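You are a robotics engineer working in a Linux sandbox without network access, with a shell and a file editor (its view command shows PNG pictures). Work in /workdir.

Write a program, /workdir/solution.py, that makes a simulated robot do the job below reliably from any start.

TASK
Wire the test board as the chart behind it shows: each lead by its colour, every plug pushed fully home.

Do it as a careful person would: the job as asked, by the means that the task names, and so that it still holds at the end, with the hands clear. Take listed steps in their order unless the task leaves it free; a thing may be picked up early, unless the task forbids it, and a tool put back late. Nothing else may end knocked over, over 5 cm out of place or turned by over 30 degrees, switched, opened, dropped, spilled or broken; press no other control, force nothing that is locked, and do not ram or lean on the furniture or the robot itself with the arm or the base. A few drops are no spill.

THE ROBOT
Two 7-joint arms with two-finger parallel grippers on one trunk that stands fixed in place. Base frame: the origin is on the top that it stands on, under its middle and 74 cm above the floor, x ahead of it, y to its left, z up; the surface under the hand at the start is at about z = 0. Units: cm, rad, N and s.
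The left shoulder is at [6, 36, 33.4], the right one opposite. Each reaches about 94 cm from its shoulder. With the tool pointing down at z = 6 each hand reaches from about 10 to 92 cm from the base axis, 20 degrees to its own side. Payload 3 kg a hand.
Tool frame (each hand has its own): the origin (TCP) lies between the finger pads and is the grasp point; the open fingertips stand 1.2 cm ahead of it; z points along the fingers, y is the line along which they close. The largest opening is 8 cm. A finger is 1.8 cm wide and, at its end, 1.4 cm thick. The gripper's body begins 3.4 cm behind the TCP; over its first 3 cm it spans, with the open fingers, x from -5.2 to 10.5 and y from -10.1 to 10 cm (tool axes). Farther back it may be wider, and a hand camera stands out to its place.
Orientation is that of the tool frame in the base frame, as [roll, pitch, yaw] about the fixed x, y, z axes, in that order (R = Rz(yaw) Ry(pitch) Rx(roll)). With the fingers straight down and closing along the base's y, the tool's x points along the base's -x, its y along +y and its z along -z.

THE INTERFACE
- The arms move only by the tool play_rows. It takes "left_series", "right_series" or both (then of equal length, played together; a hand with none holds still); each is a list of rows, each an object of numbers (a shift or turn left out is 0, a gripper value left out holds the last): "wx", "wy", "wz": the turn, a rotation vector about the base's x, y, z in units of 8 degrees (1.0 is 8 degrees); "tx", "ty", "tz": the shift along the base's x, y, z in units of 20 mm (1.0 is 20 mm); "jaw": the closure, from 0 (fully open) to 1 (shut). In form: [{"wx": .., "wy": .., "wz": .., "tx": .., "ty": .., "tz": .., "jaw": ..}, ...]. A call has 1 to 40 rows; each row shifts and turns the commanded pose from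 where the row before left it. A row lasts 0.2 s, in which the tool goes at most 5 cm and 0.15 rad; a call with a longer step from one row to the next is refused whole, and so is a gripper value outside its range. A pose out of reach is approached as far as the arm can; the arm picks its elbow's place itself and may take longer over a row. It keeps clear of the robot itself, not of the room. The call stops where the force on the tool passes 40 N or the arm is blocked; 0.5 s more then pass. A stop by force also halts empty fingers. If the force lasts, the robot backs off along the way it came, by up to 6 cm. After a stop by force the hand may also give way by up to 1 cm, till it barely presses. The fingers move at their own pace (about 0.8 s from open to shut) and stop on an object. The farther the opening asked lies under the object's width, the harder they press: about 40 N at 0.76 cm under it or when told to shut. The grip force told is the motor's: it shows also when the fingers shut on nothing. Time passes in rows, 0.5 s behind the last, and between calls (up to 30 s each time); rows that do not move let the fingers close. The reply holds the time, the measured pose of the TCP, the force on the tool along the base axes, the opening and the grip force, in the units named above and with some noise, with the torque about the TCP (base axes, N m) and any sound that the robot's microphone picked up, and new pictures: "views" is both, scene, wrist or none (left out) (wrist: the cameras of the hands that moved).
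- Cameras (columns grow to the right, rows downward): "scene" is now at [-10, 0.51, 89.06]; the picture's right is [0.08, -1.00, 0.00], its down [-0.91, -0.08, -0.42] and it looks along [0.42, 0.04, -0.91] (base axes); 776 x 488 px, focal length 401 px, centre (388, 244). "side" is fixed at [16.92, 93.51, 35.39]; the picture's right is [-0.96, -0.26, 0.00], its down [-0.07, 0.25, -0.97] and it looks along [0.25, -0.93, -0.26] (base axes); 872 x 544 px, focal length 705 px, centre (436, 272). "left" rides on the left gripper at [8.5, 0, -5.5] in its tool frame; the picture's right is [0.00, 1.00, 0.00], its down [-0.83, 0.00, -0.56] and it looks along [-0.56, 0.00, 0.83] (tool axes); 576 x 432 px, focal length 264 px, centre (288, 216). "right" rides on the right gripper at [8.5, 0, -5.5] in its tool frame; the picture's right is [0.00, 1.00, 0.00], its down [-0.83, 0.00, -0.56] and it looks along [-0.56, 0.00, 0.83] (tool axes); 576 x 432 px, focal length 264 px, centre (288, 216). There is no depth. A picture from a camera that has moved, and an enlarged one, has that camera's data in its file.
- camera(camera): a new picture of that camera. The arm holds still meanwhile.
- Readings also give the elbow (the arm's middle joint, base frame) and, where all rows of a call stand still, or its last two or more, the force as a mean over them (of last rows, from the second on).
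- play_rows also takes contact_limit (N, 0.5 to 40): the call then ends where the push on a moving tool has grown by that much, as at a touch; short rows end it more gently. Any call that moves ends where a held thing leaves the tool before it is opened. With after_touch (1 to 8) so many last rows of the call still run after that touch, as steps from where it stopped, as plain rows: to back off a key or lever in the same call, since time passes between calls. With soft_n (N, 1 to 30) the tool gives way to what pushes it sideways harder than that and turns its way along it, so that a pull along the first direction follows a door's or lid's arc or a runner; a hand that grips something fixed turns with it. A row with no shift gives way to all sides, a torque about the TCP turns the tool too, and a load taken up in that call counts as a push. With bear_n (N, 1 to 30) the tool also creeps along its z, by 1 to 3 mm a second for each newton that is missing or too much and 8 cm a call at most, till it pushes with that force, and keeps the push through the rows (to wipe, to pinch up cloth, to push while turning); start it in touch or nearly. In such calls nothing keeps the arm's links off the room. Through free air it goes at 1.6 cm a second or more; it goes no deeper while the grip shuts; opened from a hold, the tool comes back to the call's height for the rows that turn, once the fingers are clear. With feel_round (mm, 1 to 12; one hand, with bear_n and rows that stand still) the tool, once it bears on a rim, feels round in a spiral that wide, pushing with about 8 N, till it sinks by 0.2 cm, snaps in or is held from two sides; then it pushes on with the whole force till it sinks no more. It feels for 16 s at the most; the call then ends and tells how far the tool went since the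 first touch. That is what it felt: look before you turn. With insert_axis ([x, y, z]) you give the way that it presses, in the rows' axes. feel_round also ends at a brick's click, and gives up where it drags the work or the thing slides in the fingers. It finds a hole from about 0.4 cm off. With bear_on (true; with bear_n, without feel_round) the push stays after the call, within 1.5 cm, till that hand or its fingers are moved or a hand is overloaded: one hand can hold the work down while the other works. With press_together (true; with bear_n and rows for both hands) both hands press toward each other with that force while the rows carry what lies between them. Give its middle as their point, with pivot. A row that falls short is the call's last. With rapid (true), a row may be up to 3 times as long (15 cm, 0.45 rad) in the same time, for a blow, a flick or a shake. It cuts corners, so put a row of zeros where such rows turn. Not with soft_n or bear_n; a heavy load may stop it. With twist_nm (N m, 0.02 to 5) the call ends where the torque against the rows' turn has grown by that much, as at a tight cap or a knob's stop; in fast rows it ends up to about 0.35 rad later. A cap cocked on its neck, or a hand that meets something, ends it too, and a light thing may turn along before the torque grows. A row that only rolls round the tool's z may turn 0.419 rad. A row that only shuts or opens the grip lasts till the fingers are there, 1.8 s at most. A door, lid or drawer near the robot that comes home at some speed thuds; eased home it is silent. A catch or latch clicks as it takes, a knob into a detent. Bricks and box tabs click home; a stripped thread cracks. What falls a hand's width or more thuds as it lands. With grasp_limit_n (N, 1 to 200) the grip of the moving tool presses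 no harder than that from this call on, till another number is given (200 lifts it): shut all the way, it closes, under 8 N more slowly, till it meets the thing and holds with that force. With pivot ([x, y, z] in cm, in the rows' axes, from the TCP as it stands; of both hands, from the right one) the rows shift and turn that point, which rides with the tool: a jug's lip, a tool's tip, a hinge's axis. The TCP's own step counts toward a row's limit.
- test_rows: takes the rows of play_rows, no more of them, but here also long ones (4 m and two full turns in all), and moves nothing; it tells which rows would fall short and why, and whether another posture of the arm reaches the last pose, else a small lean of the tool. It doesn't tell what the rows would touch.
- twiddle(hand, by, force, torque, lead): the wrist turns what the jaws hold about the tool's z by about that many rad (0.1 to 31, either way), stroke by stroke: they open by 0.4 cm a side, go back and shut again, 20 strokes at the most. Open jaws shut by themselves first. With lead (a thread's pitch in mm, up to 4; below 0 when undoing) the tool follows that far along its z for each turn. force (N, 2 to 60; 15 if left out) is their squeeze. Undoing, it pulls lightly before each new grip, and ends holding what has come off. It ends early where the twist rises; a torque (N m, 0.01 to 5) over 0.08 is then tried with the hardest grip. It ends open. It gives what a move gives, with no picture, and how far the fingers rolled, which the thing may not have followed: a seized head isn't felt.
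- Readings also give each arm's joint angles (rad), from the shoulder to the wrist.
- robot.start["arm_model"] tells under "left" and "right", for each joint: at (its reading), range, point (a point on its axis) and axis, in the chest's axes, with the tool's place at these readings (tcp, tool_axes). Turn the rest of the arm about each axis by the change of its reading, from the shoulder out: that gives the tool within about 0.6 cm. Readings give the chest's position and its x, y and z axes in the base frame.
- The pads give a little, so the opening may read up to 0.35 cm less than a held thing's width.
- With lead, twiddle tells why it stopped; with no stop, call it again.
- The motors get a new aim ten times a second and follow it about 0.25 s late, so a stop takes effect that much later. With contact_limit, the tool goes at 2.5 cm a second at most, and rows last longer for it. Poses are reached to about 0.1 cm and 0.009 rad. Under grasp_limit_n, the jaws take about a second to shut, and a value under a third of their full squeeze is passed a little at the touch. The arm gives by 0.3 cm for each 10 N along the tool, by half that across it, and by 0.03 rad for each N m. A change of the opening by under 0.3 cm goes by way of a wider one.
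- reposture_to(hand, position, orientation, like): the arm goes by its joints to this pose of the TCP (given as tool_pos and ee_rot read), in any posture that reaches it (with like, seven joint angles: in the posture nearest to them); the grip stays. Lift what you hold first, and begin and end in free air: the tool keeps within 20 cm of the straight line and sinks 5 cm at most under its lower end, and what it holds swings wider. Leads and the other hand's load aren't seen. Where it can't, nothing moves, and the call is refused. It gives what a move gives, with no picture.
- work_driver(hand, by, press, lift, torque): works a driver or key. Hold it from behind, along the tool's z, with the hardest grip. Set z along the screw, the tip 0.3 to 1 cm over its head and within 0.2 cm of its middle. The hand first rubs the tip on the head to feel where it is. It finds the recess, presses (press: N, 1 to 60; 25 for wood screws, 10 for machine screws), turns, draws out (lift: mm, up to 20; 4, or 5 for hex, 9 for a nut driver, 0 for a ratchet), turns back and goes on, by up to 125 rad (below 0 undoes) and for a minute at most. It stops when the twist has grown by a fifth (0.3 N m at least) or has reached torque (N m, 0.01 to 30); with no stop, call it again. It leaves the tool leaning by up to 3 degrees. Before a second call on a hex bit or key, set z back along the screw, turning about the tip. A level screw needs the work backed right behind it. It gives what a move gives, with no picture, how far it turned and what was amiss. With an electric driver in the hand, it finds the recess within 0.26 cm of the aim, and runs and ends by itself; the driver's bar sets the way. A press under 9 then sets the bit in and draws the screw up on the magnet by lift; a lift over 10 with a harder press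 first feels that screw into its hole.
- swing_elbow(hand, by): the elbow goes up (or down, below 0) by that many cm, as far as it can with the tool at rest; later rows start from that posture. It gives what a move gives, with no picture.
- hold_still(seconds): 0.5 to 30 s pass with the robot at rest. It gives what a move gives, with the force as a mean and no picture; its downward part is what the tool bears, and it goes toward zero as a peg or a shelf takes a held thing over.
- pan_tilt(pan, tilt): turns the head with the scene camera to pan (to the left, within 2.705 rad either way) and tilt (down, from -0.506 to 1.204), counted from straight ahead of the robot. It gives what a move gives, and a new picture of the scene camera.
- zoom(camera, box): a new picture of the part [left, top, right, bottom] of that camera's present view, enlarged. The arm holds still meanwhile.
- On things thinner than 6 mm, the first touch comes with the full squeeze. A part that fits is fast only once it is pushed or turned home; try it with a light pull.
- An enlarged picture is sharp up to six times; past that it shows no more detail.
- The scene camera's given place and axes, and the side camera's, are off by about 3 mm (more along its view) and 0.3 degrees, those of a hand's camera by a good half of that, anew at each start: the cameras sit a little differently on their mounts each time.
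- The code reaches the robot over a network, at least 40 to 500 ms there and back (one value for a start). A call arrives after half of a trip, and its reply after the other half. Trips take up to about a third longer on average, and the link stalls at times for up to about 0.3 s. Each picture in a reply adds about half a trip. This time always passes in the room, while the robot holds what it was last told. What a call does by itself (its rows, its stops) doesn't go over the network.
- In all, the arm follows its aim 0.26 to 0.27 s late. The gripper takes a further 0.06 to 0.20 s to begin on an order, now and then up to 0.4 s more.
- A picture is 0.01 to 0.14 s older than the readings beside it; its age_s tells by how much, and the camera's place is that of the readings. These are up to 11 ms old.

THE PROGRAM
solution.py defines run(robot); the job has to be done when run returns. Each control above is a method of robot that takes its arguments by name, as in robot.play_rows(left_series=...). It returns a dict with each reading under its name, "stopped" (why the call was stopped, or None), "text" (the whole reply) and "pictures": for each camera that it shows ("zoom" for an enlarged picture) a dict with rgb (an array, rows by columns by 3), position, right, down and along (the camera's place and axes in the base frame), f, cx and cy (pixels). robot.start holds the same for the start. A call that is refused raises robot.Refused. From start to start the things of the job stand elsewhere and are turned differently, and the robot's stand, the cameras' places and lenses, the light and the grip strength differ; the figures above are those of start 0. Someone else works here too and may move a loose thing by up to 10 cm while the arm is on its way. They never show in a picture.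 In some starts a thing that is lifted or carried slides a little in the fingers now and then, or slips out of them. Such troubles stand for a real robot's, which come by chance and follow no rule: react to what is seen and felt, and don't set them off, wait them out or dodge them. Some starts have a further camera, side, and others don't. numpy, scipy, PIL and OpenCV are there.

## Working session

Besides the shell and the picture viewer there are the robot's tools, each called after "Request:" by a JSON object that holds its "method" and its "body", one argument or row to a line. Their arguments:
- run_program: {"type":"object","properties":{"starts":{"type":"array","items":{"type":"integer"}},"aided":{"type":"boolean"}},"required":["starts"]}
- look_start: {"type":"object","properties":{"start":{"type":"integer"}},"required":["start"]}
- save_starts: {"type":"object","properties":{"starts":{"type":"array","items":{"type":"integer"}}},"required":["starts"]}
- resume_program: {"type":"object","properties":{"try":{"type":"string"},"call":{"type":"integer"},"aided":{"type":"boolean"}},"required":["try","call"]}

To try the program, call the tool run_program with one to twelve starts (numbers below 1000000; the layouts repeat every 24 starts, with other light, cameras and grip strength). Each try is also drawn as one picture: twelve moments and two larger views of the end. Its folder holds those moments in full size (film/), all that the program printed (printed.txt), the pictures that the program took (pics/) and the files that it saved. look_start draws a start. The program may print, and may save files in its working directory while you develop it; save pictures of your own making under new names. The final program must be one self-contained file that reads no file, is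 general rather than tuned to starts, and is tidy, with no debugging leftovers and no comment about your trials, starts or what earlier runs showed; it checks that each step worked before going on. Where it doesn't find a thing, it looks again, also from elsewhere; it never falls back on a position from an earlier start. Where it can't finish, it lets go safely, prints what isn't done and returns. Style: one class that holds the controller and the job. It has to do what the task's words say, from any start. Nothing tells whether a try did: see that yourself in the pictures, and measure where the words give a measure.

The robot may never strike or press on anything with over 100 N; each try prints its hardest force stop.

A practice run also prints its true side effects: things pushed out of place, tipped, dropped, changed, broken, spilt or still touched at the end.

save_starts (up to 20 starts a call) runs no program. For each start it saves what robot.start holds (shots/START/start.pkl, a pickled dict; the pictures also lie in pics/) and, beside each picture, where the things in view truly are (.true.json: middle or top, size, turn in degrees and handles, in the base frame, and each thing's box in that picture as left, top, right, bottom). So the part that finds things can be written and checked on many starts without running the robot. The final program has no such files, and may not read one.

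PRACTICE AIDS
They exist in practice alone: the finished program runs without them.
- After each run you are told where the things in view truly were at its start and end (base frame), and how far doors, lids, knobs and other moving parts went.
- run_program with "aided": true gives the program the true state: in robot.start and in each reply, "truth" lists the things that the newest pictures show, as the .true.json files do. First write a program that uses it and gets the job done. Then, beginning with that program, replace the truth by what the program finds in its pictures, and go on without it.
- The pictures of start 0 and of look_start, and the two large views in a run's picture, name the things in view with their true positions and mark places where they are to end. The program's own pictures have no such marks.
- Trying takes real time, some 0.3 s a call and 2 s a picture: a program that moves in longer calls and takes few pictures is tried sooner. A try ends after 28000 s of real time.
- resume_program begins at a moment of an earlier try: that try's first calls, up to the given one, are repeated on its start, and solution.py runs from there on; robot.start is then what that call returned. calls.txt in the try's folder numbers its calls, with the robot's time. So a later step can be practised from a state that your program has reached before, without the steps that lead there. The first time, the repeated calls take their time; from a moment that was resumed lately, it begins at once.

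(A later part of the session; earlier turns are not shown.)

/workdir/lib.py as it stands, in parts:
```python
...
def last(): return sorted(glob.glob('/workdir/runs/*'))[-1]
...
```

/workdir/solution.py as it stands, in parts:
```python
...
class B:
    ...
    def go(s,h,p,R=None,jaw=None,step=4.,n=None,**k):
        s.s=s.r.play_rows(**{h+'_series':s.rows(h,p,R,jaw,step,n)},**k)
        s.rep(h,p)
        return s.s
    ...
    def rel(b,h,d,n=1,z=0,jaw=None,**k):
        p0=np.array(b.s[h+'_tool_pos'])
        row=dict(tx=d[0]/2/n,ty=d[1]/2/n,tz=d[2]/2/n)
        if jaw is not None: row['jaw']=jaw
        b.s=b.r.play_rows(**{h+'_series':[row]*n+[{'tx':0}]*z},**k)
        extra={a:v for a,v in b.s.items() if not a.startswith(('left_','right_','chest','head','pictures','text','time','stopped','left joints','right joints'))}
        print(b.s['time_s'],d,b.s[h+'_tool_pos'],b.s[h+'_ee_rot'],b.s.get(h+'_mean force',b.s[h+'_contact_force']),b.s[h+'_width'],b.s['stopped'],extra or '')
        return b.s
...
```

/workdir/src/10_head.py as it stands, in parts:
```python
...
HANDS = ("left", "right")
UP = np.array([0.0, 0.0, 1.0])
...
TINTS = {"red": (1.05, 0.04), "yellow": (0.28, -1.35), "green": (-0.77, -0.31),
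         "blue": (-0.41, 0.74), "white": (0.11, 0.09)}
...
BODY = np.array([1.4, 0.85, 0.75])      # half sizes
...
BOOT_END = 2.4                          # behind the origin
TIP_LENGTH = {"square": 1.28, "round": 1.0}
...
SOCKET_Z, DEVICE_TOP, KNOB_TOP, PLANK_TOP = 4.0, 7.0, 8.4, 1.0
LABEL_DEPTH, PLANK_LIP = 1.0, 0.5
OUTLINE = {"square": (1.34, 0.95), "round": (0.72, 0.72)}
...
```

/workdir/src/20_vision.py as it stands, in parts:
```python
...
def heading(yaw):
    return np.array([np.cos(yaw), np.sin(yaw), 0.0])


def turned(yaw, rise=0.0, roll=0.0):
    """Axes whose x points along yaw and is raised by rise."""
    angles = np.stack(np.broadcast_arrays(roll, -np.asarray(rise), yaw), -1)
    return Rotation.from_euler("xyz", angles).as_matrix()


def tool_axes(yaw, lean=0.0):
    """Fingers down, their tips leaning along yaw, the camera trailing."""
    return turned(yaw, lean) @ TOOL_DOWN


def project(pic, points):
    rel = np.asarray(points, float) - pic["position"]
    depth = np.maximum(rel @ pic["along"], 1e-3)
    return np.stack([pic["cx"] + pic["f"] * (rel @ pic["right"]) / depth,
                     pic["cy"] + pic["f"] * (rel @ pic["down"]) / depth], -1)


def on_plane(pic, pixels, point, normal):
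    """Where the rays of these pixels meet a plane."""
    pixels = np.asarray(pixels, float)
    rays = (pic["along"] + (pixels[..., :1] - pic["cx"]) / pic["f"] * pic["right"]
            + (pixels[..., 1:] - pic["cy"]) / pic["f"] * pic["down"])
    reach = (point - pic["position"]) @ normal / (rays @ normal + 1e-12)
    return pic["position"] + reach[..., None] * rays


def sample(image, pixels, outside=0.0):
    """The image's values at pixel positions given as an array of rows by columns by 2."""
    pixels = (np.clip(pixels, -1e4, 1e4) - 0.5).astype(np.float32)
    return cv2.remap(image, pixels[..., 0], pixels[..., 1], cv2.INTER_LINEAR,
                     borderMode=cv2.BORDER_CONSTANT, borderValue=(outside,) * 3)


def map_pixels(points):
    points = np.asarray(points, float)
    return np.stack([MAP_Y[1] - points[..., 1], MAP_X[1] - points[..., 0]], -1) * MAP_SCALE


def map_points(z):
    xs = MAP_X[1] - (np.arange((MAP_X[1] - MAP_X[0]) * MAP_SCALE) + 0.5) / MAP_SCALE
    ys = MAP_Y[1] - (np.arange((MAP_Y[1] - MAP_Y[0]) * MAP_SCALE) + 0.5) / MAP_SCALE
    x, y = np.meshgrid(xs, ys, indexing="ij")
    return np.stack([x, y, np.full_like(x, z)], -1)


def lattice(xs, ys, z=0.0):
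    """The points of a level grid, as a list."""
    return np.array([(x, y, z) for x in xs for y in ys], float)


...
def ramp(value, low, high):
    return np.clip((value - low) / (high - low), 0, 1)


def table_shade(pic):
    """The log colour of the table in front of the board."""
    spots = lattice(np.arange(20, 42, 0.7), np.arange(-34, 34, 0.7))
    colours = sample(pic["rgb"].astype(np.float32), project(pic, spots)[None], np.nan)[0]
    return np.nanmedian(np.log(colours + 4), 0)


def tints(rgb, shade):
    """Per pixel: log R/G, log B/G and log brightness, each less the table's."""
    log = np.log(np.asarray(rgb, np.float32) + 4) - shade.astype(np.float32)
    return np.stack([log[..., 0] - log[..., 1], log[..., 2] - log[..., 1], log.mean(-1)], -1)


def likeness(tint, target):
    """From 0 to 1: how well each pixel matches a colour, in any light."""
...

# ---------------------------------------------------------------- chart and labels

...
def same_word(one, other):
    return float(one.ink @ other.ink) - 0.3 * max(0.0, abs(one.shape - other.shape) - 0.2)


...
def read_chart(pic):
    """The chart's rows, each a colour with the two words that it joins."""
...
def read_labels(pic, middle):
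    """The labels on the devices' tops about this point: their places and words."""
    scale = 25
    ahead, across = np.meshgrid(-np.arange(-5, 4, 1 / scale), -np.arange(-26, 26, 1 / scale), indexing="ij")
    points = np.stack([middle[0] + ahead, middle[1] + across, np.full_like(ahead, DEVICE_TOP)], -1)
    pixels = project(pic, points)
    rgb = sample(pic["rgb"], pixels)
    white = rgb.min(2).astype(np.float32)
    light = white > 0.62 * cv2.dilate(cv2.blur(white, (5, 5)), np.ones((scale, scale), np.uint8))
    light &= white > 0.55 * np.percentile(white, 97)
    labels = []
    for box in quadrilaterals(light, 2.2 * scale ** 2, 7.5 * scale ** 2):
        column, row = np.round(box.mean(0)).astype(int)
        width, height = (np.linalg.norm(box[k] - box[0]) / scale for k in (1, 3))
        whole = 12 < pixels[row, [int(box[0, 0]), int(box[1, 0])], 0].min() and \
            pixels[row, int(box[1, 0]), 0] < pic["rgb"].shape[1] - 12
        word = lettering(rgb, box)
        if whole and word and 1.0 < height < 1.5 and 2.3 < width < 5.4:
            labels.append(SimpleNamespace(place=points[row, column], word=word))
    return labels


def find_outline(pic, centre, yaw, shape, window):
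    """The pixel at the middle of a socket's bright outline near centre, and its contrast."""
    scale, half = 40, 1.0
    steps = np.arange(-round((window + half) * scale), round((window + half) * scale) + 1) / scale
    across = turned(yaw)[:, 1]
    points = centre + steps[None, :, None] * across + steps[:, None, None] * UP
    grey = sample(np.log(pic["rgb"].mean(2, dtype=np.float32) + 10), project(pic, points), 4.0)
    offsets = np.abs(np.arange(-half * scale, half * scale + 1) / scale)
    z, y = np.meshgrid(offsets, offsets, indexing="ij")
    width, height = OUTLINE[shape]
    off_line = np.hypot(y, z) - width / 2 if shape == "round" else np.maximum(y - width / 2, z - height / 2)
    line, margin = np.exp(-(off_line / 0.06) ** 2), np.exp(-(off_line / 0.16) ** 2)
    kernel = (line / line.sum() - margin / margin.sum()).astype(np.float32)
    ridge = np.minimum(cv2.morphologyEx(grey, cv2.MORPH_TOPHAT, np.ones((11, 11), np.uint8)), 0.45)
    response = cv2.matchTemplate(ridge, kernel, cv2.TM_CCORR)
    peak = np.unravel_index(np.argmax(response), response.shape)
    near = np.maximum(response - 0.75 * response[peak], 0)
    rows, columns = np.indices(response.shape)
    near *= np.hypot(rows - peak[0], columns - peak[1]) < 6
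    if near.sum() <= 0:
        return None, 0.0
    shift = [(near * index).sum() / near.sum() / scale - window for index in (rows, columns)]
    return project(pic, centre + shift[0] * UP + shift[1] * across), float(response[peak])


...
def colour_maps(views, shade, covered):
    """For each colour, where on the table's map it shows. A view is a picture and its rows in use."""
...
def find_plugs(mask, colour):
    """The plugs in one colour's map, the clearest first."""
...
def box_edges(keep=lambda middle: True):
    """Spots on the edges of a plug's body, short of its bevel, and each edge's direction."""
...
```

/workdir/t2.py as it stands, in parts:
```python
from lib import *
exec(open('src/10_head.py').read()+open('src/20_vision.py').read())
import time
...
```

```bash
cd /workdir && cat >> src/10_head.py <<'E'

# The hand.
ROW_KEYS = ("tx", "ty", "tz", "wx", "wy", "wz")
LEAN = 0.31                             # of the fingers toward the board, so that the hand clears it
FINGER_END, FINGER_HALF, FINGER_THICK = 1.25, 0.9, 1.42
HELD_WIDTH = (1.52, 1.72)
PARK = {"left": (42.0, 43.0, 33.0), "right": (42.0, -43.0, 33.0)}
FLIGHT_Z, CARRY_Z = 12.0, 6.8
E
cat > src/30_job.py <<'E'


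# ---------------------------------------------------------------- the job

class Wiring:
    """The controller and the job. A step that fails raises RuntimeError and is tried anew."""

    def __init__(self, robot):
        self.robot, self.state = robot, robot.start
        self.postures, self.shades, self.mounts = {}, {}, {}
        for hand in HANDS:
            pic, (position, axes) = robot.start["pictures"][hand], self.pose(hand)
            self.mounts[hand] = dict(pic, position=(pic["position"] - position) @ axes,
                                     **{key: pic[key] @ axes for key in ("right", "down", "along")})
        self.scene, self.scene_shift = None, np.zeros(3)
        self.origin, self.yaw, self.span = None, 0.0, None
        self.sockets, self.maps, self.plugs, self.misses = [], {}, [], []

    # ------------------------------------------------------------ moving

    def pose(self, hand):
        return (np.array(self.state[f"{hand}_tool_pos"]),
                Rotation.from_euler("xyz", self.state[f"{hand}_ee_rot"]).as_matrix())

    def rows(self, hand, waypoints, step):
        """Rows that lead from the hand's pose through these poses in straight lines."""
        rows, (position, axes) = [], self.pose(hand)
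        for target, target_axes in waypoints:
            shift, turn = target - position, Rotation.from_matrix(target_axes @ axes.T).as_rotvec()
            count = int(max(np.linalg.norm(shift) / step, np.linalg.norm(turn) / 0.13)) + 1
            rows += [dict(zip(ROW_KEYS, (np.r_[shift / 2, np.degrees(turn) / 8] / count).tolist()))] * count
            position, axes = target, target_axes
        return rows

    def play(self, hand, rows, **options):
        self.state = self.robot.play_rows(**{f"{hand}_series": rows}, **options)
        return self.state["stopped"]

    def move(self, hand, *waypoints, step=4.0, opening=None, **options):
        """Goes through the poses, and tells whether the hand got to the last."""
        rows = self.rows(hand, waypoints, step) + [{"tx": 0.0}]
        if opening:
            rows[0] = dict(rows[0], jaw=1 - opening / 8)
        for first in range(0, len(rows), 40):
            if self.play(hand, rows[first:first + 40], **options):
                return False
        return np.linalg.norm(self.pose(hand)[0] - waypoints[-1][0]) < 0.8

    def fly(self, hand, position, axes, opening=None):
        """Goes to a pose by a way that stays above the board."""
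        here, present = self.pose(hand)
        way = [(at_height(here, max(here[2], FLIGHT_Z)), present),
               (at_height(position, max(position[2], FLIGHT_Z)), axes), (position, axes)]
        if not self.move(hand, *way, opening=opening):
            raise RuntimeError(f"the {hand} hand fell short of its aim")

    def reaches(self, hand, *waypoints):
        reply = self.robot.test_rows(**{f"{hand}_series": self.rows(hand, waypoints, 15.0)[:40]})
        return "fall short" not in reply["text"]

    def set_opening(self, hand, opening):
        self.play(hand, [{"jaw": 1 - opening / 8}])
        return self.state[f"{hand}_width"]

    def holds_plug(self, hand):
        return self.state[f"{hand}_width"] > 1.0 and self.state[f"{hand}_grip_force"] > 10

    def park(self, hand):
        """Takes the hand out of the head camera's way, always in the same posture."""
        place, axes = np.array(PARK[hand]), tool_axes(0.0)
        if np.linalg.norm(self.pose(hand)[0] - place) > 2:
            self.fly(hand, place, axes)
        joints = self.state[f"{hand}_joint angles"]
        posture = self.postures.setdefault(hand, joints)
        if np.abs(np.subtract(joints, posture)).max() > 0.5:
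            self.state = self.robot.reposture_to(hand=hand, position=place.tolist(),
                                                 orientation=[np.pi, 0.0, np.pi], like=list(posture))

    # ------------------------------------------------------------ looking

    def zoom(self, camera, points):
        """An enlarged picture that just holds these points."""
        view, shift = self.scene, self.scene_shift
        if camera in HANDS:
            mount, (position, axes), shift = self.mounts[camera], self.pose(camera), np.zeros(3)
            view = dict(mount, position=position + axes @ mount["position"],
                        **{key: axes @ mount[key] for key in ("right", "down", "along")})
        size, pixels = np.array(view["rgb"].shape[1::-1]), project(view, points - shift)
        half = size / 2 * np.clip((np.ptp(pixels, axis=0) / size).max(), 1 / 6, 1)
        middle = np.clip((pixels.min(0) + pixels.max(0)) / 2, half, size - half)
        box = np.clip([middle - half, middle + half], 0, size).ravel().tolist()
        pic = self.robot.zoom(camera=camera, box=box)["pictures"]["zoom"]
        return dict(pic, position=pic["position"] + shift)

    def from_board(self, points):
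        """Depth behind the board's front, distance to the left and height."""
        return (points - self.origin) @ turned(self.yaw)

    def at_board(self, place, depth=0.0, across=0.0, up=0.0):
        return place + turned(self.yaw) @ (depth, across, up)

    def read_task(self):
        """Finds the sockets by their labels, and in the chart the colour that belongs to each."""
        for pan, tilt in ((0.0, 1.05), (0.12, 0.95), (-0.12, 1.12), (0.0, 1.0)):
            self.state = self.robot.pan_tilt(pan=pan, tilt=tilt)
            self.scene = self.state["pictures"]["scene"]
            self.shades["scene"] = table_shade(self.scene)
            labels = self.find_labels(20 * pan)
            if len(labels) < 2:
                continue
            middle = np.mean([labels[0].place, labels[-1].place], 0) * (1, 1, 0)
            rows = read_chart(self.zoom("scene", middle + lattice((8, 26), (-29, 29), 14.0)))
            if len(rows) != len(TINTS) or {row.colour for row in rows} != set(TINTS):
                continue
            matches = np.array([[same_word(word, label.word) for label in labels]
                                for row in rows for word in row.words])
            words, chosen = linear_sum_assignment(-matches)
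            if len(words) == len(matches) and matches[words, chosen].min() > 0.35:
                self.lay_out([(rows[word // 2].colour, labels[label].place)
                              for word, label in zip(words, chosen)])
                return
        raise RuntimeError("the chart could not be matched with the board's labels")

    def find_labels(self, offset):
        """The row of labels on top of the devices, from left to right."""
        labels = []
        for y in np.array([37.5, 12.5, -12.5, -37.5]) + offset:
            middle = np.array([46.0, y, 0.0])
            pic = self.zoom("scene", middle + lattice((-9, 9), (-17, 17), DEVICE_TOP))
            labels += [label for label in read_labels(pic, middle)
                       if all(np.linalg.norm(label.place - known.place) > 1.5 for known in labels)]
        row_x = np.median([label.place[0] for label in labels] or [0])
        return sorted((label for label in labels if abs(label.place[0] - row_x) < 3),
                      key=lambda label: -label.place[1])

    def lay_out(self, labelled):
        """Sets up the board's frame and its sockets from the places of their labels."""
        places = np.array([place for _, place in labelled])
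        self.yaw = -np.arctan(np.polyfit(places[:, 1], places[:, 0], 1)[0])
        self.origin = at_height(self.at_board(places.mean(0), -LABEL_DEPTH), 0.0)
        across = self.from_board(places)[:, 1]
        self.span = (across.min() - 5.0, across.max() + 6.0)
        self.sockets = [SimpleNamespace(colour=colour, across=y, shape=None, seen={}, wired_by=None)
                        for (colour, _), y in zip(labelled, across)]
        self.sockets.sort(key=lambda socket: -socket.across)

    def place_of(self, socket):
        return self.at_board(self.origin, 0.0, socket.across, SOCKET_Z)

    def align_cameras(self):
        """Corrects the head camera's place by a socket that a hand's camera has measured."""
        socket = min(self.sockets, key=lambda socket: abs(socket.across))
        hand = HANDS[int(self.place_of(socket)[1] < 0)]
        self.scene_shift = at_height(self.measure(hand, socket) - self.place_of(socket), 0.0)
        self.origin = self.origin + self.scene_shift
        self.park(hand)

    def measure(self, hand, socket):
        """Where a socket's mouth is, as this hand's camera sees it from two sides."""
        guess, axes = self.place_of(socket), tool_axes(self.yaw, LEAN)
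        for height, side in ((5.0, 4.0), (4.0, 2.5), (6.5, 3.0)):
            if hand in socket.seen:
                break
            pics = []
            for across in (side, -side):
                position = self.at_board(guess, -5.5, across, height)
                if pics:
                    self.move(hand, (position, axes))
                else:
                    self.fly(hand, position, axes, opening=8.0)
                pics.append(self.zoom(hand, guess + cube(2.6)))
            sights = {shape: [find_outline(pic, guess, self.yaw, shape, 1.4) for pic in pics]
                      for shape in OUTLINE}
            shape = max(sights, key=lambda shape: min(contrast for _, contrast in sights[shape]))
            place, miss = triangulate(pics, [pixel for pixel, _ in sights[shape]])
            if miss < 0.08 and (np.abs(place - guess) < (1.6, 1.4, 0.6)).all():
                socket.seen[hand], socket.shape = place, shape
        if hand not in socket.seen:
            raise RuntimeError(f"a socket for the {socket.colour} lead was not found")
        return socket.seen[hand]

    def open_sockets(self, colour):
        return [socket for socket in self.sockets if socket.colour == colour and not socket.wired_by]

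    def survey(self):
        """Maps the cables and the loose plugs from the head camera."""
        for hand in HANDS:
            self.park(hand)
        pics = [self.zoom("scene", lattice((12, 54), (-3 * side, 60 * side))) for side in (1, -1)]
        self.read_table([(pic, pic["rgb"].shape[0]) for pic in pics], self.shades["scene"])

    def read_table(self, views, shade):
        depth, across, _ = np.moveaxis(self.from_board(map_points(0.0)), -1, 0)
        covered = (depth > -PLANK_LIP) & (across > self.span[0] - 0.5) & (across < self.span[1] + 0.5)
        self.maps, self.plugs = colour_maps(views, shade, covered), []
        for colour, mask in self.maps.items():
            wanted = len(self.open_sockets(colour))
            self.plugs += find_plugs(mask, colour)[:wanted] if wanted else []

    def refine(self, hand, plug):
        """Corrects a lying plug's place by the camera of the hand above it."""
        pic = self.zoom(hand, plug.centre + cube(3.5))
        self.shades[hand] = np.median(np.log(pic["rgb"][::4, ::4].reshape(-1, 3) + 4.0), 0)

        def poses(values):
            return plug.centre + values[:, :2] @ np.eye(3)[:2], turned(plug.yaw + values[:, 2])

        fit = fit_plug(pic, plug_colour(pic, self.shades[hand], plug.colour), poses, (0.5, 0.5, 0.08), box_edges())
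        if fit.score < 0.4 or np.linalg.norm(fit.values[:2]) > 1.6:
            raise RuntimeError(f"the {plug.colour} plug is no longer where it was")
        return SimpleNamespace(colour=plug.colour, centre=fit.centre, yaw=plug.yaw + fit.values[2])

    def find_in_hand(self, hand, colour, held):
        """The held plug's centre and axes in the tool's frame, starting from what was last known."""
        position, axes = self.pose(hand)
        centre, plug_axes = position + axes @ held.centre, axes @ held.axes
        pic = self.zoom(hand, centre + cube(2.0))

        def poses(values):
            return centre + values[:, :3] @ plug_axes.T, plug_axes @ turned(0.0, values[:, 3])

        fit = fit_plug(pic, plug_colour(pic, self.shades[hand], colour), poses, (0.3, 0.2, 0.3, 0.1), box_edges())
        if fit.score < 0.4:
            raise RuntimeError(f"the {colour} plug was not seen clearly in the fingers")
        return SimpleNamespace(centre=(fit.centre - position) @ axes, axes=axes.T @ fit.axes)

    def gap_at(self, socket):
        """How far the plug in this socket stands out of it; None if it isn't there."""
        hand = socket.wired_by
        home = self.at_board(socket.seen[hand], -BODY[0])
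        self.fly(hand, self.at_board(home, -2.0, 0.0, 7.0), tool_axes(self.yaw, LEAN), opening=8.0)
        pic = self.zoom(hand, home + cube(2.6))

        def poses(values):
            return home + values @ turned(self.yaw).T, turned(np.full(len(values), self.yaw))

        fit = fit_plug(pic, plug_colour(pic, self.shades[hand], socket.colour), poses, (0.5, 0.08, 0.01), box_edges())
        return -fit.values[0] if fit.score > 0.4 else None

    # ------------------------------------------------------------ planning

    def headroom(self, points):
        """The least height of these points over the table, the board and the plugs in it."""
        depth, across, height = self.from_board(points).T
        beside = (across < self.span[0] - 0.5) | (across > self.span[1] + 0.5)
        floor = np.select([beside, depth > 1.2, depth > -0.4, depth > -PLANK_LIP - 0.3],
                          [0.0, KNOB_TOP + 0.3, DEVICE_TOP + 0.2, PLANK_TOP + 0.2], 0.0)
        for socket in self.sockets:
            if socket.wired_by:
                over = (np.abs(across - socket.across) < BODY[1] + 0.4) & (depth > -BODY[0] - BOOT_END - 0.5)
                floor = np.where(over, np.maximum(floor, SOCKET_Z + BODY[2] + 0.2), floor)
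        return (height - floor).min()

    def plugs_under(self, spots, but):
        """Whether any loose plug but this one lies under these spots."""
        for plug in self.plugs:
            along, across, _ = ((spots - plug.centre) @ turned(plug.yaw)).T
            half = np.where(np.abs(along) < BODY[0] + 0.1, BODY[1], np.where(along > 0, 0.6, 0.35))
            if plug is not but and ((np.abs(along) < 2.8) & (np.abs(across) < half + 0.1)).any():
                return True
        return False

    def cables_under(self, spots):
        """The share of these spots with a cable on the table, and with one that hangs from a socket."""
        lying = sample(sum(self.maps.values()), map_pixels(spots)[None]).mean()
        heights = np.interp(self.from_board(spots)[:, 0], (-14, -6), (0.7, SOCKET_Z))
        eye = self.scene["position"]
        shown = eye + (spots - eye) * ((eye[2] - 0.7) / (eye[2] - heights))[:, None]
        colours = {socket.colour for socket in self.sockets if socket.wired_by}
        hanging = sum((sample(self.maps[colour], map_pixels(shown)[None]) * (heights > 1)).mean()
                      for colour in colours)
        return lying, hanging

    def grip_on(self, plug):
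        """The least awkward way to take a plug by its sides, or None if the hand has no room."""
        best = None
        for cost, skew, lean, back, slack in GRIPS:
            if best and cost >= best.cost:
                break
            grip = grip_pose(plug, SimpleNamespace(skew=skew, lean=lean, back=back, slack=slack, clear=0.13))
            if self.headroom(grip.position + hand_points(grip.opening) @ grip.axes.T) < 0:
                continue
            spots = at_height(grip.position, 0.0) + finger_prints(grip.opening) @ turned(plug.yaw + skew).T
            spots = spots[np.abs((spots - plug.centre) @ turned(plug.yaw))[:, 1] > BODY[1] + 0.3]
            if self.plugs_under(spots, plug):
                continue
            lying, hanging = self.cables_under(spots)
            grip.cost = cost + 0.5 * (lying > 0.01) + 2 * lying + 40 * hanging
            grip.clear = 0.55 if lying > 0.01 else 0.13
            if not best or grip.cost < best.cost:
                best = grip
        return best and grip_pose(plug, best)

    def choices(self):
        """The loose plugs with their sockets and grips, the most promising first."""
        choices = []
        for colour in TINTS:
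            plugs, sockets = [plug for plug in self.plugs if plug.colour == colour], self.open_sockets(colour)
            if len(plugs) == 2:
                leftward = np.cross(UP, heading(plugs[0].yaw) + heading(plugs[1].yaw))
                plugs.sort(key=lambda plug: -plug.centre @ leftward)
            elif plugs:
                sockets = sorted(sockets, key=lambda one: np.linalg.norm(self.place_of(one) - plugs[0].centre))
            for plug, socket in zip(plugs, sockets):
                grip = self.grip_on(plug)
                cost = (grip.cost if grip else 4.0) + self.nuisance(plug, socket, sockets)
                cost += 2.5 * sum(np.linalg.norm(plug.centre - miss) < 3 for miss in self.misses)
                choices.append(SimpleNamespace(plug=plug, socket=socket, grip=grip, cost=cost))
        return sorted(choices, key=lambda choice: choice.cost)

    def nuisance(self, plug, socket, sockets):
        """How much wiring this plug now would hinder the plugs that are left."""
        cost = -3.0 if len(sockets) == 1 else 0.0
        start = self.from_board(plug.centre)[1]
        for other in self.plugs:
            depth, across, _ = self.from_board(other.centre)
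            if other.colour != plug.colour:
                cost += max(ramp(abs(across - one.across), 6, 3) for one in sockets) * ramp(depth, -13, -6)
            elif other is not plug:
                cost += 1.5 * ramp((socket.across - across) * np.sign(across - start), -5, 0)
                cost += 1.5 * ramp(abs(socket.across - across), 6, 3) * ramp(depth, -13, -6)
                cost += 0.15 * max(0.0, abs(socket.across - across) - 20)
        return cost

    def hand_for(self, *waypoints):
        """The nearer hand that reaches all of these poses."""
        side = np.mean([position[1] for position, _ in waypoints])
        for hand in HANDS if side > 0 else HANDS[::-1]:
            if self.reaches(hand, *waypoints):
                return hand
        raise RuntimeError("neither hand reaches there")

    def clear_spot(self, near, plug):
        """A place by this point where a plug can lie facing the board, with room for the fingers."""
        depth, across, _ = self.from_board(near)
        spots = self.origin + lattice(np.arange(-19, -9.5), across + np.arange(-9, 9.5), BODY[2]) @ turned(self.yaw).T
        room = lattice(np.linspace(-2.5, 2.5, 11), np.linspace(-3, 3, 13)) @ turned(self.yaw).T
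        others = sum(mask for colour, mask in self.maps.items() if colour != plug.colour)
        costs = 0.1 * np.linalg.norm(spots - near, axis=1) + 10 * sample(others, map_pixels(spots[:, None] + room)).mean(1)
        for other in self.plugs:
            if other is not plug:
                costs += np.maximum(0, 6.5 - np.linalg.norm(spots - other.centre, axis=1))
        for socket in self.sockets:
            if socket.colour == plug.colour and socket.wired_by:
                costs += 0.3 * np.maximum(0, np.linalg.norm(spots - self.place_of(socket), axis=1) - 22)
        return spots[np.argmin(costs)]

    # ------------------------------------------------------------ handling

    def pick(self, hand, plug, grip):
        """Takes a plug off the table, and tells how it sits in the tool's frame."""
        self.fly(hand, grip.position + 8 * UP, grip.axes, opening=grip.opening)
        plug = self.refine(hand, plug)
        grip = grip_pose(plug, grip)
        self.move(hand, (at_height(grip.position, 6.8), grip.axes))
        self.move(hand, (grip.position, grip.axes), step=0.5, contact_limit=6.0)
        if self.pose(hand)[0][2] > grip.position[2] + 0.6:
            raise RuntimeError(f"the fingers met something beside the {plug.colour} plug")
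        width = self.set_opening(hand, 0.0)
        if not HELD_WIDTH[0] < width < HELD_WIDTH[1]:
            self.set_opening(hand, grip.opening)
            raise RuntimeError(f"the fingers closed to {width} cm on the {plug.colour} plug")
        position, axes = self.pose(hand)
        return SimpleNamespace(centre=(plug.centre - position) @ axes * (1, 0, 1), axes=tool_axes(0.0, grip.lean).T)

    def holding_pose(self, held, centre):
        """The tool's pose that puts the held plug there, level and facing the board."""
        axes = turned(self.yaw) @ held.axes.T
        return centre - axes @ held.centre, axes

    def carry(self, hand, held, centre):
        """Lifts the plug and brings it, clear of the board, to a place in front of it."""
        (here, present), (target, axes) = self.pose(hand), self.holding_pose(held, centre)
        way = [(at_height(here, CARRY_Z), present)]
        for end in (here, target):
            retreat = min(0.0, -8.5 - self.from_board(end)[0])
            way.append((self.at_board(at_height(end, CARRY_Z), retreat), axes if end is target else present))
        way += [(at_height(target, CARRY_Z - 0.8), axes), (target, axes)]
        arrived = self.move(hand, *way, step=1.0, contact_limit=8.0)
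        if not self.holds_plug(hand):
            raise RuntimeError("the plug slipped out of the fingers")
        if not arrived:
            raise RuntimeError("the lead was held back on its way")

    def insert(self, hand, socket, held):
        """Lines the plug up with its socket and pushes it home."""
        mouth, tip = socket.seen[hand], BODY[0] + TIP_LENGTH[socket.shape]
        for reach in (3.0, 4.0, 5.0):
            held = self.find_in_hand(hand, socket.colour, held)
            lean = np.arcsin(held.axes[2, 0])
            if not 0.1 < lean < 0.6:
                raise RuntimeError(f"the {socket.colour} plug has turned in the fingers")
            self.move(hand, self.holding_pose(held, self.at_board(mouth, -tip - 0.35)), step=0.5, contact_limit=8.0)
            self.play(hand, [{"tx": 0.0}] * 3, bear_n=18.0, feel_round=reach, insert_axis=heading(self.yaw).tolist())
            position, axes = self.pose(hand)
            gap = (mouth - position - axes @ held.centre) @ heading(self.yaw) - BODY[0]
            if self.holds_plug(hand) and gap < (0.6 if "snap" in self.state.get("heard", "") else 0.25):
                return
            self.move(hand, self.holding_pose(held, self.at_board(mouth, -tip - 2.0)), step=0.5)
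            if not self.holds_plug(hand):
                raise RuntimeError("the plug slipped out of the fingers")
        raise RuntimeError(f"the {socket.colour} plug did not go in")

    def release(self, hand):
        """Opens just enough to clear the plug, and draws the fingers out upward."""
        self.set_opening(hand, 2.05)
        position, axes = self.pose(hand)
        self.move(hand, (self.at_board(position, -0.4, 0.0, 2.6), axes), step=1.0)

    def put_down(self, hand, plug):
        """Lays what the hand holds on a clear spot and lets go."""
        position, axes = self.pose(hand)
        spot, level = self.clear_spot(position, plug), tool_axes(self.yaw, LEAN)
        self.move(hand, (at_height(position, CARRY_Z), axes), (at_height(spot, CARRY_Z), level), step=1.0, contact_limit=8.0)
        self.move(hand, (at_height(self.pose(hand)[0], 1.7), self.pose(hand)[1]), step=0.5, contact_limit=4.0)
        self.set_opening(hand, 3.0)

    def wire(self, plug, socket, grip):
        front = (self.at_board(self.place_of(socket), -3.0, 0.0, 0.8), tool_axes(self.yaw, grip.lean))
        hand = self.hand_for((grip.position, grip.axes), front)
        mouth = self.measure(hand, socket)
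        held = self.pick(hand, plug, grip)
        try:
            self.carry(hand, held, self.at_board(mouth, -BODY[0] - TIP_LENGTH[socket.shape] - 2.0))
            self.insert(hand, socket, held)
        except RuntimeError:
            if self.holds_plug(hand):
                self.put_down(hand, plug)
            raise
        self.release(hand)
        socket.wired_by = hand

    def pull_out(self, plug):
        raise RuntimeError("no room for the hand at the plug")

    def check(self):
        """Looks at every plug in the board, and tells whether all are home."""
        for hand in HANDS:
            for socket in self.sockets:
                if socket.wired_by == hand:
                    self.gap_at(socket)
            self.park(hand)

    def run(self):
        for hand in HANDS:
            self.park(hand)
        self.read_task()
        self.align_cameras()
        for _ in range(16):
            if all(socket.wired_by for socket in self.sockets):
                break
            self.survey()
            choices = self.choices()
            if not choices:
                break
            choice = choices[0]
            try:
                if choice.grip:
                    self.wire(choice.plug, choice.socket, choice.grip)
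                else:
                    self.pull_out(choice.plug)
            except RuntimeError as setback:
                print(f"Trying again: {setback}.")
                self.misses.append(choice.plug.centre)
        for hand in HANDS:
            self.park(hand)
        self.check()


def run(robot):
    Wiring(robot).run()
E
python - <<'E'
s=open('src/20_vision.py').read()
s=s.replace('''def project(pic, points):''','''def at_height(point, z):
    return np.array([point[0], point[1], z])


def cube(half):
    """Six points round the origin that span a ball of this radius."""
    return half * np.vstack([np.eye(3), -np.eye(3)])


def project(pic, points):''')
a=s.index('def on_plane');b=s.index('def sample')
s=s[:a]+'''def triangulate(pics, pixels):
    """The point nearest to the rays of these pixels, and by how much it misses them."""
    rays = np.array([pic["along"] + ((u - pic["cx"]) * pic["right"] + (v - pic["cy"]) * pic["down"]) / pic["f"]
                     for pic, (u, v) in zip(pics, pixels)])
    across = np.array([np.eye(3) - np.outer(ray, ray) / (ray @ ray) for ray in rays])
    eyes = np.array([pic["position"] for pic in pics])
    point = np.linalg.solve(across.sum(0), np.einsum("nij,nj->i", across, eyes))
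    return point, np.linalg.norm(np.einsum("nij,nj->ni", across, point - eyes), axis=1).max()


'''+s[b:]
s=s.replace('''    if near.sum() <= 0:
        return None, 0.0
''','''    if near.sum() <= 0:
        return project(pic, centre), 0.0
''')
s=s.replace("np.arange(-5, 4, 1 / scale), -np.arange(-26, 26, 1 / scale)","np.arange(-9, 9, 1 / scale), -np.arange(-19, 19, 1 / scale)")
s=s.replace('''# ---------------------------------------------------------------- chart and labels''','''def plug_colour(pic, shade, colour):
    """From 0 to 1: where a hand camera's picture shows a plug's colour."""
    tint = tints(cv2.GaussianBlur(pic["rgb"].astype(np.float32), (0, 0), 1.5), shade)
    match = likeness(tint, TINTS[colour])
    return match * ramp(tint[..., 2], -0.35, -0.1) if colour == "white" else match


# ---------------------------------------------------------------- chart and labels''')
s+='''

# ---------------------------------------------------------------- the hand

def hand_points(opening):
    """Points on the underside of the gripper and its camera, in the tool's frame."""
    fingers = opening / 2 + np.array([0.0, 0.7, FINGER_THICK])
    return np.concatenate([
        lattice((-FINGER_HALF, 0.0, FINGER_HALF), np.r_[fingers, -fingers], FINGER_END),
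        lattice((-1.1, 0.0, 1.1), np.linspace(-1, 1, 11) * (opening / 2 + 2.4), -2.2),
        lattice((-1.8, 0.0, 1.8), np.linspace(-10.1, 10.1, 21), -3.4),
        lattice((-2.6, 2.6), np.linspace(-10.1, 10.1, 21), -6.5),
        lattice((-5.3, -3.8, -2.3), (-1.7, 0.0, 1.7), -4.3),
        lattice((6.0, 8.0, 9.6), (-2.2, 0.0, 2.2), -5.0),
        lattice((10.9,), (-2.2, 0.0, 2.2), -6.9)])


def finger_prints(opening):
    """The ground that the fingers stand on and sweep as they close, x along their lean."""
    across = np.arange(0.8, opening / 2 + FINGER_THICK + 0.3, 0.2)
    return lattice(np.linspace(-1.0, 1.4, 11), np.r_[across, -across])


def grip_pose(plug, grip):
    """Completes a grip with the tool's pose and opening for a plug that lies there."""
    grip.axes = tool_axes(plug.yaw + grip.skew, grip.lean)
    height = grip.clear + FINGER_END * np.cos(grip.lean) + FINGER_HALF * np.sin(grip.lean)
    grip.position = at_height(plug.centre - grip.back * heading(plug.yaw + grip.skew), height)
    grip.opening = 2 * (BODY[1] + FINGER_HALF * abs(np.sin(grip.skew))) / np.cos(grip.skew) + grip.slack
    return grip
'''
open('src/20_vision.py','w').write(s)
s=open('src/10_head.py').read()
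s+='''
# Ways to take a plug, the plainest first: cost, skew of the hand against the plug, its lean,
# how far behind the plug's middle it grips, and how much wider than the plug it opens.
GRIPS = sorted((4 * skew ** 2 + abs(skew) + lean_cost + back_cost + slack_cost, skew, lean, back, slack)
               for skew in np.linspace(-0.6, 0.6, 9)
               for lean, lean_cost in ((LEAN, 0.0), (0.21, 0.3), (0.42, 0.3))
               for back, back_cost in ((0.35, 0.0), (0.85, 0.4))
               for slack, slack_cost in ((1.5, 0.0), (0.8, 0.3)))
'''
open('src/10_head.py','w').write(s)
E
cat > src/90_dev.py <<'E'


# ================= dev hooks
import pickle as _pk, time as _tm, traceback as _tb
np.set_printoptions(precision=2, suppress=True, linewidth=200)
_LOG = open("log.txt", "w"); _D = SimpleNamespace(calls=0, truth=None, fits=[], w=None, n=0, texts=[])
def _log(*a):
    print(f"[{_D.calls}]", *a, file=_LOG, flush=True)
def _fmt(v):
    if isinstance(v, SimpleNamespace):
        return "{" + " ".join(f"{k}={_fmt(x)}" for k, x in vars(v).items() if k not in ("axes", "seen", "word")) + "}"
    if isinstance(v, (float, np.floating)): return f"{v:.2f}"
    if isinstance(v, (list, tuple)): return "(" + " ".join(_fmt(x) for x in v) + ")"
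    if isinstance(v, np.ndarray) and v.ndim > 1: return "M"
    return str(v)
class _Robot:
    def __init__(s, r):
        s.r, s.start, s.Refused = r, r.start, r.Refused
    def __getattr__(s, name):
        f = getattr(s.r, name)
        def g(**k):
            try:
                out = f(**k)
            except s.r.Refused as e:
                _log("REFUSED", name, e); raise
            _D.calls += 1
            if out.get("truth"): _D.truth = out["truth"]
            if name in ("play_rows", "reposture_to") and (out.get("stopped") or out.get("heard") or name != "play_rows"):
                h = "left" if "left_series" in k or k.get("hand") == "left" else "right"
                _log("   ", name, h, out[h + "_tool_pos"], out[h + "_contact_force"], out[h + "_width"], (out.get("stopped") or "")[:110], out.get("heard", ""), out.get(f"the {h} tool went since the first touch", ""))
            if name == "test_rows" and "short" in out["text"]: _log("   ", out["text"][:200])
            return out
        return g
def _wrap(name, before=False):
    f = getattr(Wiring, name)
    def g(self, *a, **k):
        if before: _log(">", name, _fmt(a))
        try:
            out = f(self, *a, **k)
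        except RuntimeError as e:
            _log("!", name, e); raise
        if not before: _log(name, _fmt(out))
        return out
    setattr(Wiring, name, g)
for _n in ("measure", "refine", "gap_at", "hand_for", "set_opening"): _wrap(_n)
for _n in ("wire", "pull_out", "put_down", "reseat", "search"):
    if hasattr(Wiring, _n): _wrap(_n, True)
_fit = fit_plug
def fit_plug(pic, match, poses, spread, edges):
    out = _fit(pic, match, poses, spread, edges)
    c, a = poses(np.zeros((1, len(spread))))
    _D.fits.append(dict(call=_D.calls, centre0=c[0], axes0=a[0], centre=out.centre, axes=out.axes, score=out.score, n=len(spread), kind=_tb.extract_stack()[-2].name, colour=_D.colour, shade=_D.shade))
    _pk.dump(_D.fits, open("fits.pkl", "wb"))
    t = ""
    things = _D.truth.get("things", _D.truth) if isinstance(_D.truth, dict) else _D.truth
    P = [x for x in things or [] if x["name"] == _D.colour + " plug"]
    if P:
        x = min(P, key=lambda x: np.linalg.norm(out.centre - x["centre"]))
        t = f"err {out.centre + 0.15 * out.axes[:, 0] - x['centre']} tilt {x.get('tilt')} rise {np.degrees(np.arcsin(out.axes[2, 0])):.1f}"
    _log("   fit", out.values, f"{out.score:.2f}", t)
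    return out
_pc = plug_colour
def plug_colour(pic, shade, colour):
    _D.colour, _D.shade = colour, shade
    return _pc(pic, shade, colour)
_ch = Wiring.choices
def _choices(self):
    out = _ch(self)
    _log("plugs", " ".join(f"{c.plug.colour[0]}({c.plug.centre[0]:.0f},{c.plug.centre[1]:.0f},{np.degrees(c.plug.yaw):.0f}|{c.plug.score:.1f}|{c.cost:.1f}{'' if c.grip else 'X'})" for c in out))
    m = self.maps
    im = np.stack([m["blue"] + m["white"], m["green"] + m["yellow"] + m["white"], m["red"] + m["yellow"] + m["white"]], -1)
    cv2.imwrite(f"map_{_D.calls:03d}.png", np.clip(im * 255, 0, 255).astype(np.uint8))
    return out
Wiring.choices = _choices
def run(robot):
    w = Wiring(_Robot(robot))
    try:
        w.run()
    finally:
        _log("end", w.state["time_s"], [s.wired_by and s.wired_by[0] for s in w.sockets])
        print("calls", _D.calls, "time", w.state["time_s"], "wired", sum(bool(s.wired_by) for s in w.sockets))
E
cat > build.sh <<'E'
#!/bin/sh
cd /workdir
if [ "$1" = final ]; then cat src/10_head.py src/20_vision.py src/30_job.py > solution.py
else cat src/10_head.py src/20_vision.py src/30_job.py src/90_dev.py $1 > solution.py; fi
python -c "import ast;ast.parse(open('solution.py').read());exec(open('src/10_head.py').read()+open('src/20_vision.py').read()+open('src/30_job.py').read())"
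E
chmod +x build.sh; ./build.sh
```

```text
(no output)
```

Request:
{"method": "run_program", "body": {
  "starts": [6],
  "aided": true
}}

```text
start 6: the program crashed; ended at 368 s after 177 calls; force stops 0; side effects: none; picture: runs/011_start6/film.png
truly, at the start (base frame, cm): green lead middle [18.8, 12.1, 0.4]; green plug middle [30.2, 11.3, 0.8], turned -120.0 degrees; green plug middle [25.9, 2.3, 0.8], turned -121.0 degrees; yellow lead middle [25.6, 0.5, 0.4]; yellow plug middle [37.4, 0.6, 0.8], turned -112.0 degrees; yellow plug middle [33.0, -8.8, 0.8], turned -115.0 degrees; blue lead middle [29.1, 25.4, 0.3]; blue plug middle [40.3, 29.5, 0.8], turned -96.0 degrees; blue plug middle [39.2, 19.1, 0.8], turned -96.0 degrees; white lead middle [24.5, 2.0, 0.3]; white plug middle [34.5, 9.5, 0.8], turned -78.0 degrees; white plug middle [35.7, -3.4, 0.8], turned -93.0 degrees; red lead middle [29.0, -20.0, 0.3]; red plug middle [40.5, -22.3, 0.8], turned -128.0 degrees; red plug middle [34.1, -30.5, 0.8], turned -128.0 degrees; wiring chart middle [62.2, -2.9, 13.3], turned -93.0 degrees
truly, at the end (base frame, cm): green lead middle [33.6, 19.8, 1.9]; green plug middle [43.7, 27.9, 4.0], turned -88.0 degrees; green plug middle [43.7, 11.6, 4.0], turned -90.0 degrees; yellow lead middle [34.2, -2.8, 1.8]; yellow plug middle [43.7, 8.2, 4.0], turned -87.0 degrees; yellow plug middle [43.7, -9.5, 4.0], turned -89.0 degrees; blue lead middle [39.5, 18.5, 3.7]; blue plug middle [43.7, 19.6, 4.0], turned -93.0 degrees; blue plug middle [43.7, 5.1, 4.0], turned -93.0 degrees; white lead middle [34.1, -6.3, 1.9]; white plug middle [43.7, 1.7, 4.0], turned -90.0 degrees; white plug middle [43.3, -18.0, 3.9], turned -90.0 degrees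; red lead middle [29.0, -20.0, 0.3]; red plug middle [40.5, -22.3, 0.8], turned -128.0 degrees; red plug middle [34.1, -30.5, 0.8], turned -128.0 degrees; wiring chart middle [62.2, -2.9, 13.3], turned -93.0 degrees
Trying again: the right hand fell short of its aim.
calls 177 time 367.8 wired 8
Traceback (most recent call last):
  File "solution.py", line 977, in run
    w.run()
    ~~~~~^^
  File "solution.py", line 880, in run
    self.survey()
    ~~~~~~~~~~~^^
  File "solution.py", line 616, in survey
    self.park(hand)
    ~~~~~~~~~^^^^^^
  File "solution.py", line 500, in park
    self.fly(hand, place, axes)
    ~~~~~~~~^^^^^^^^^^^^^^^^^^^
  File "solution.py", line 483, in fly
    raise RuntimeError(f"the {hand} hand fell short of its aim")
RuntimeError: the right hand fell short of its aim
```

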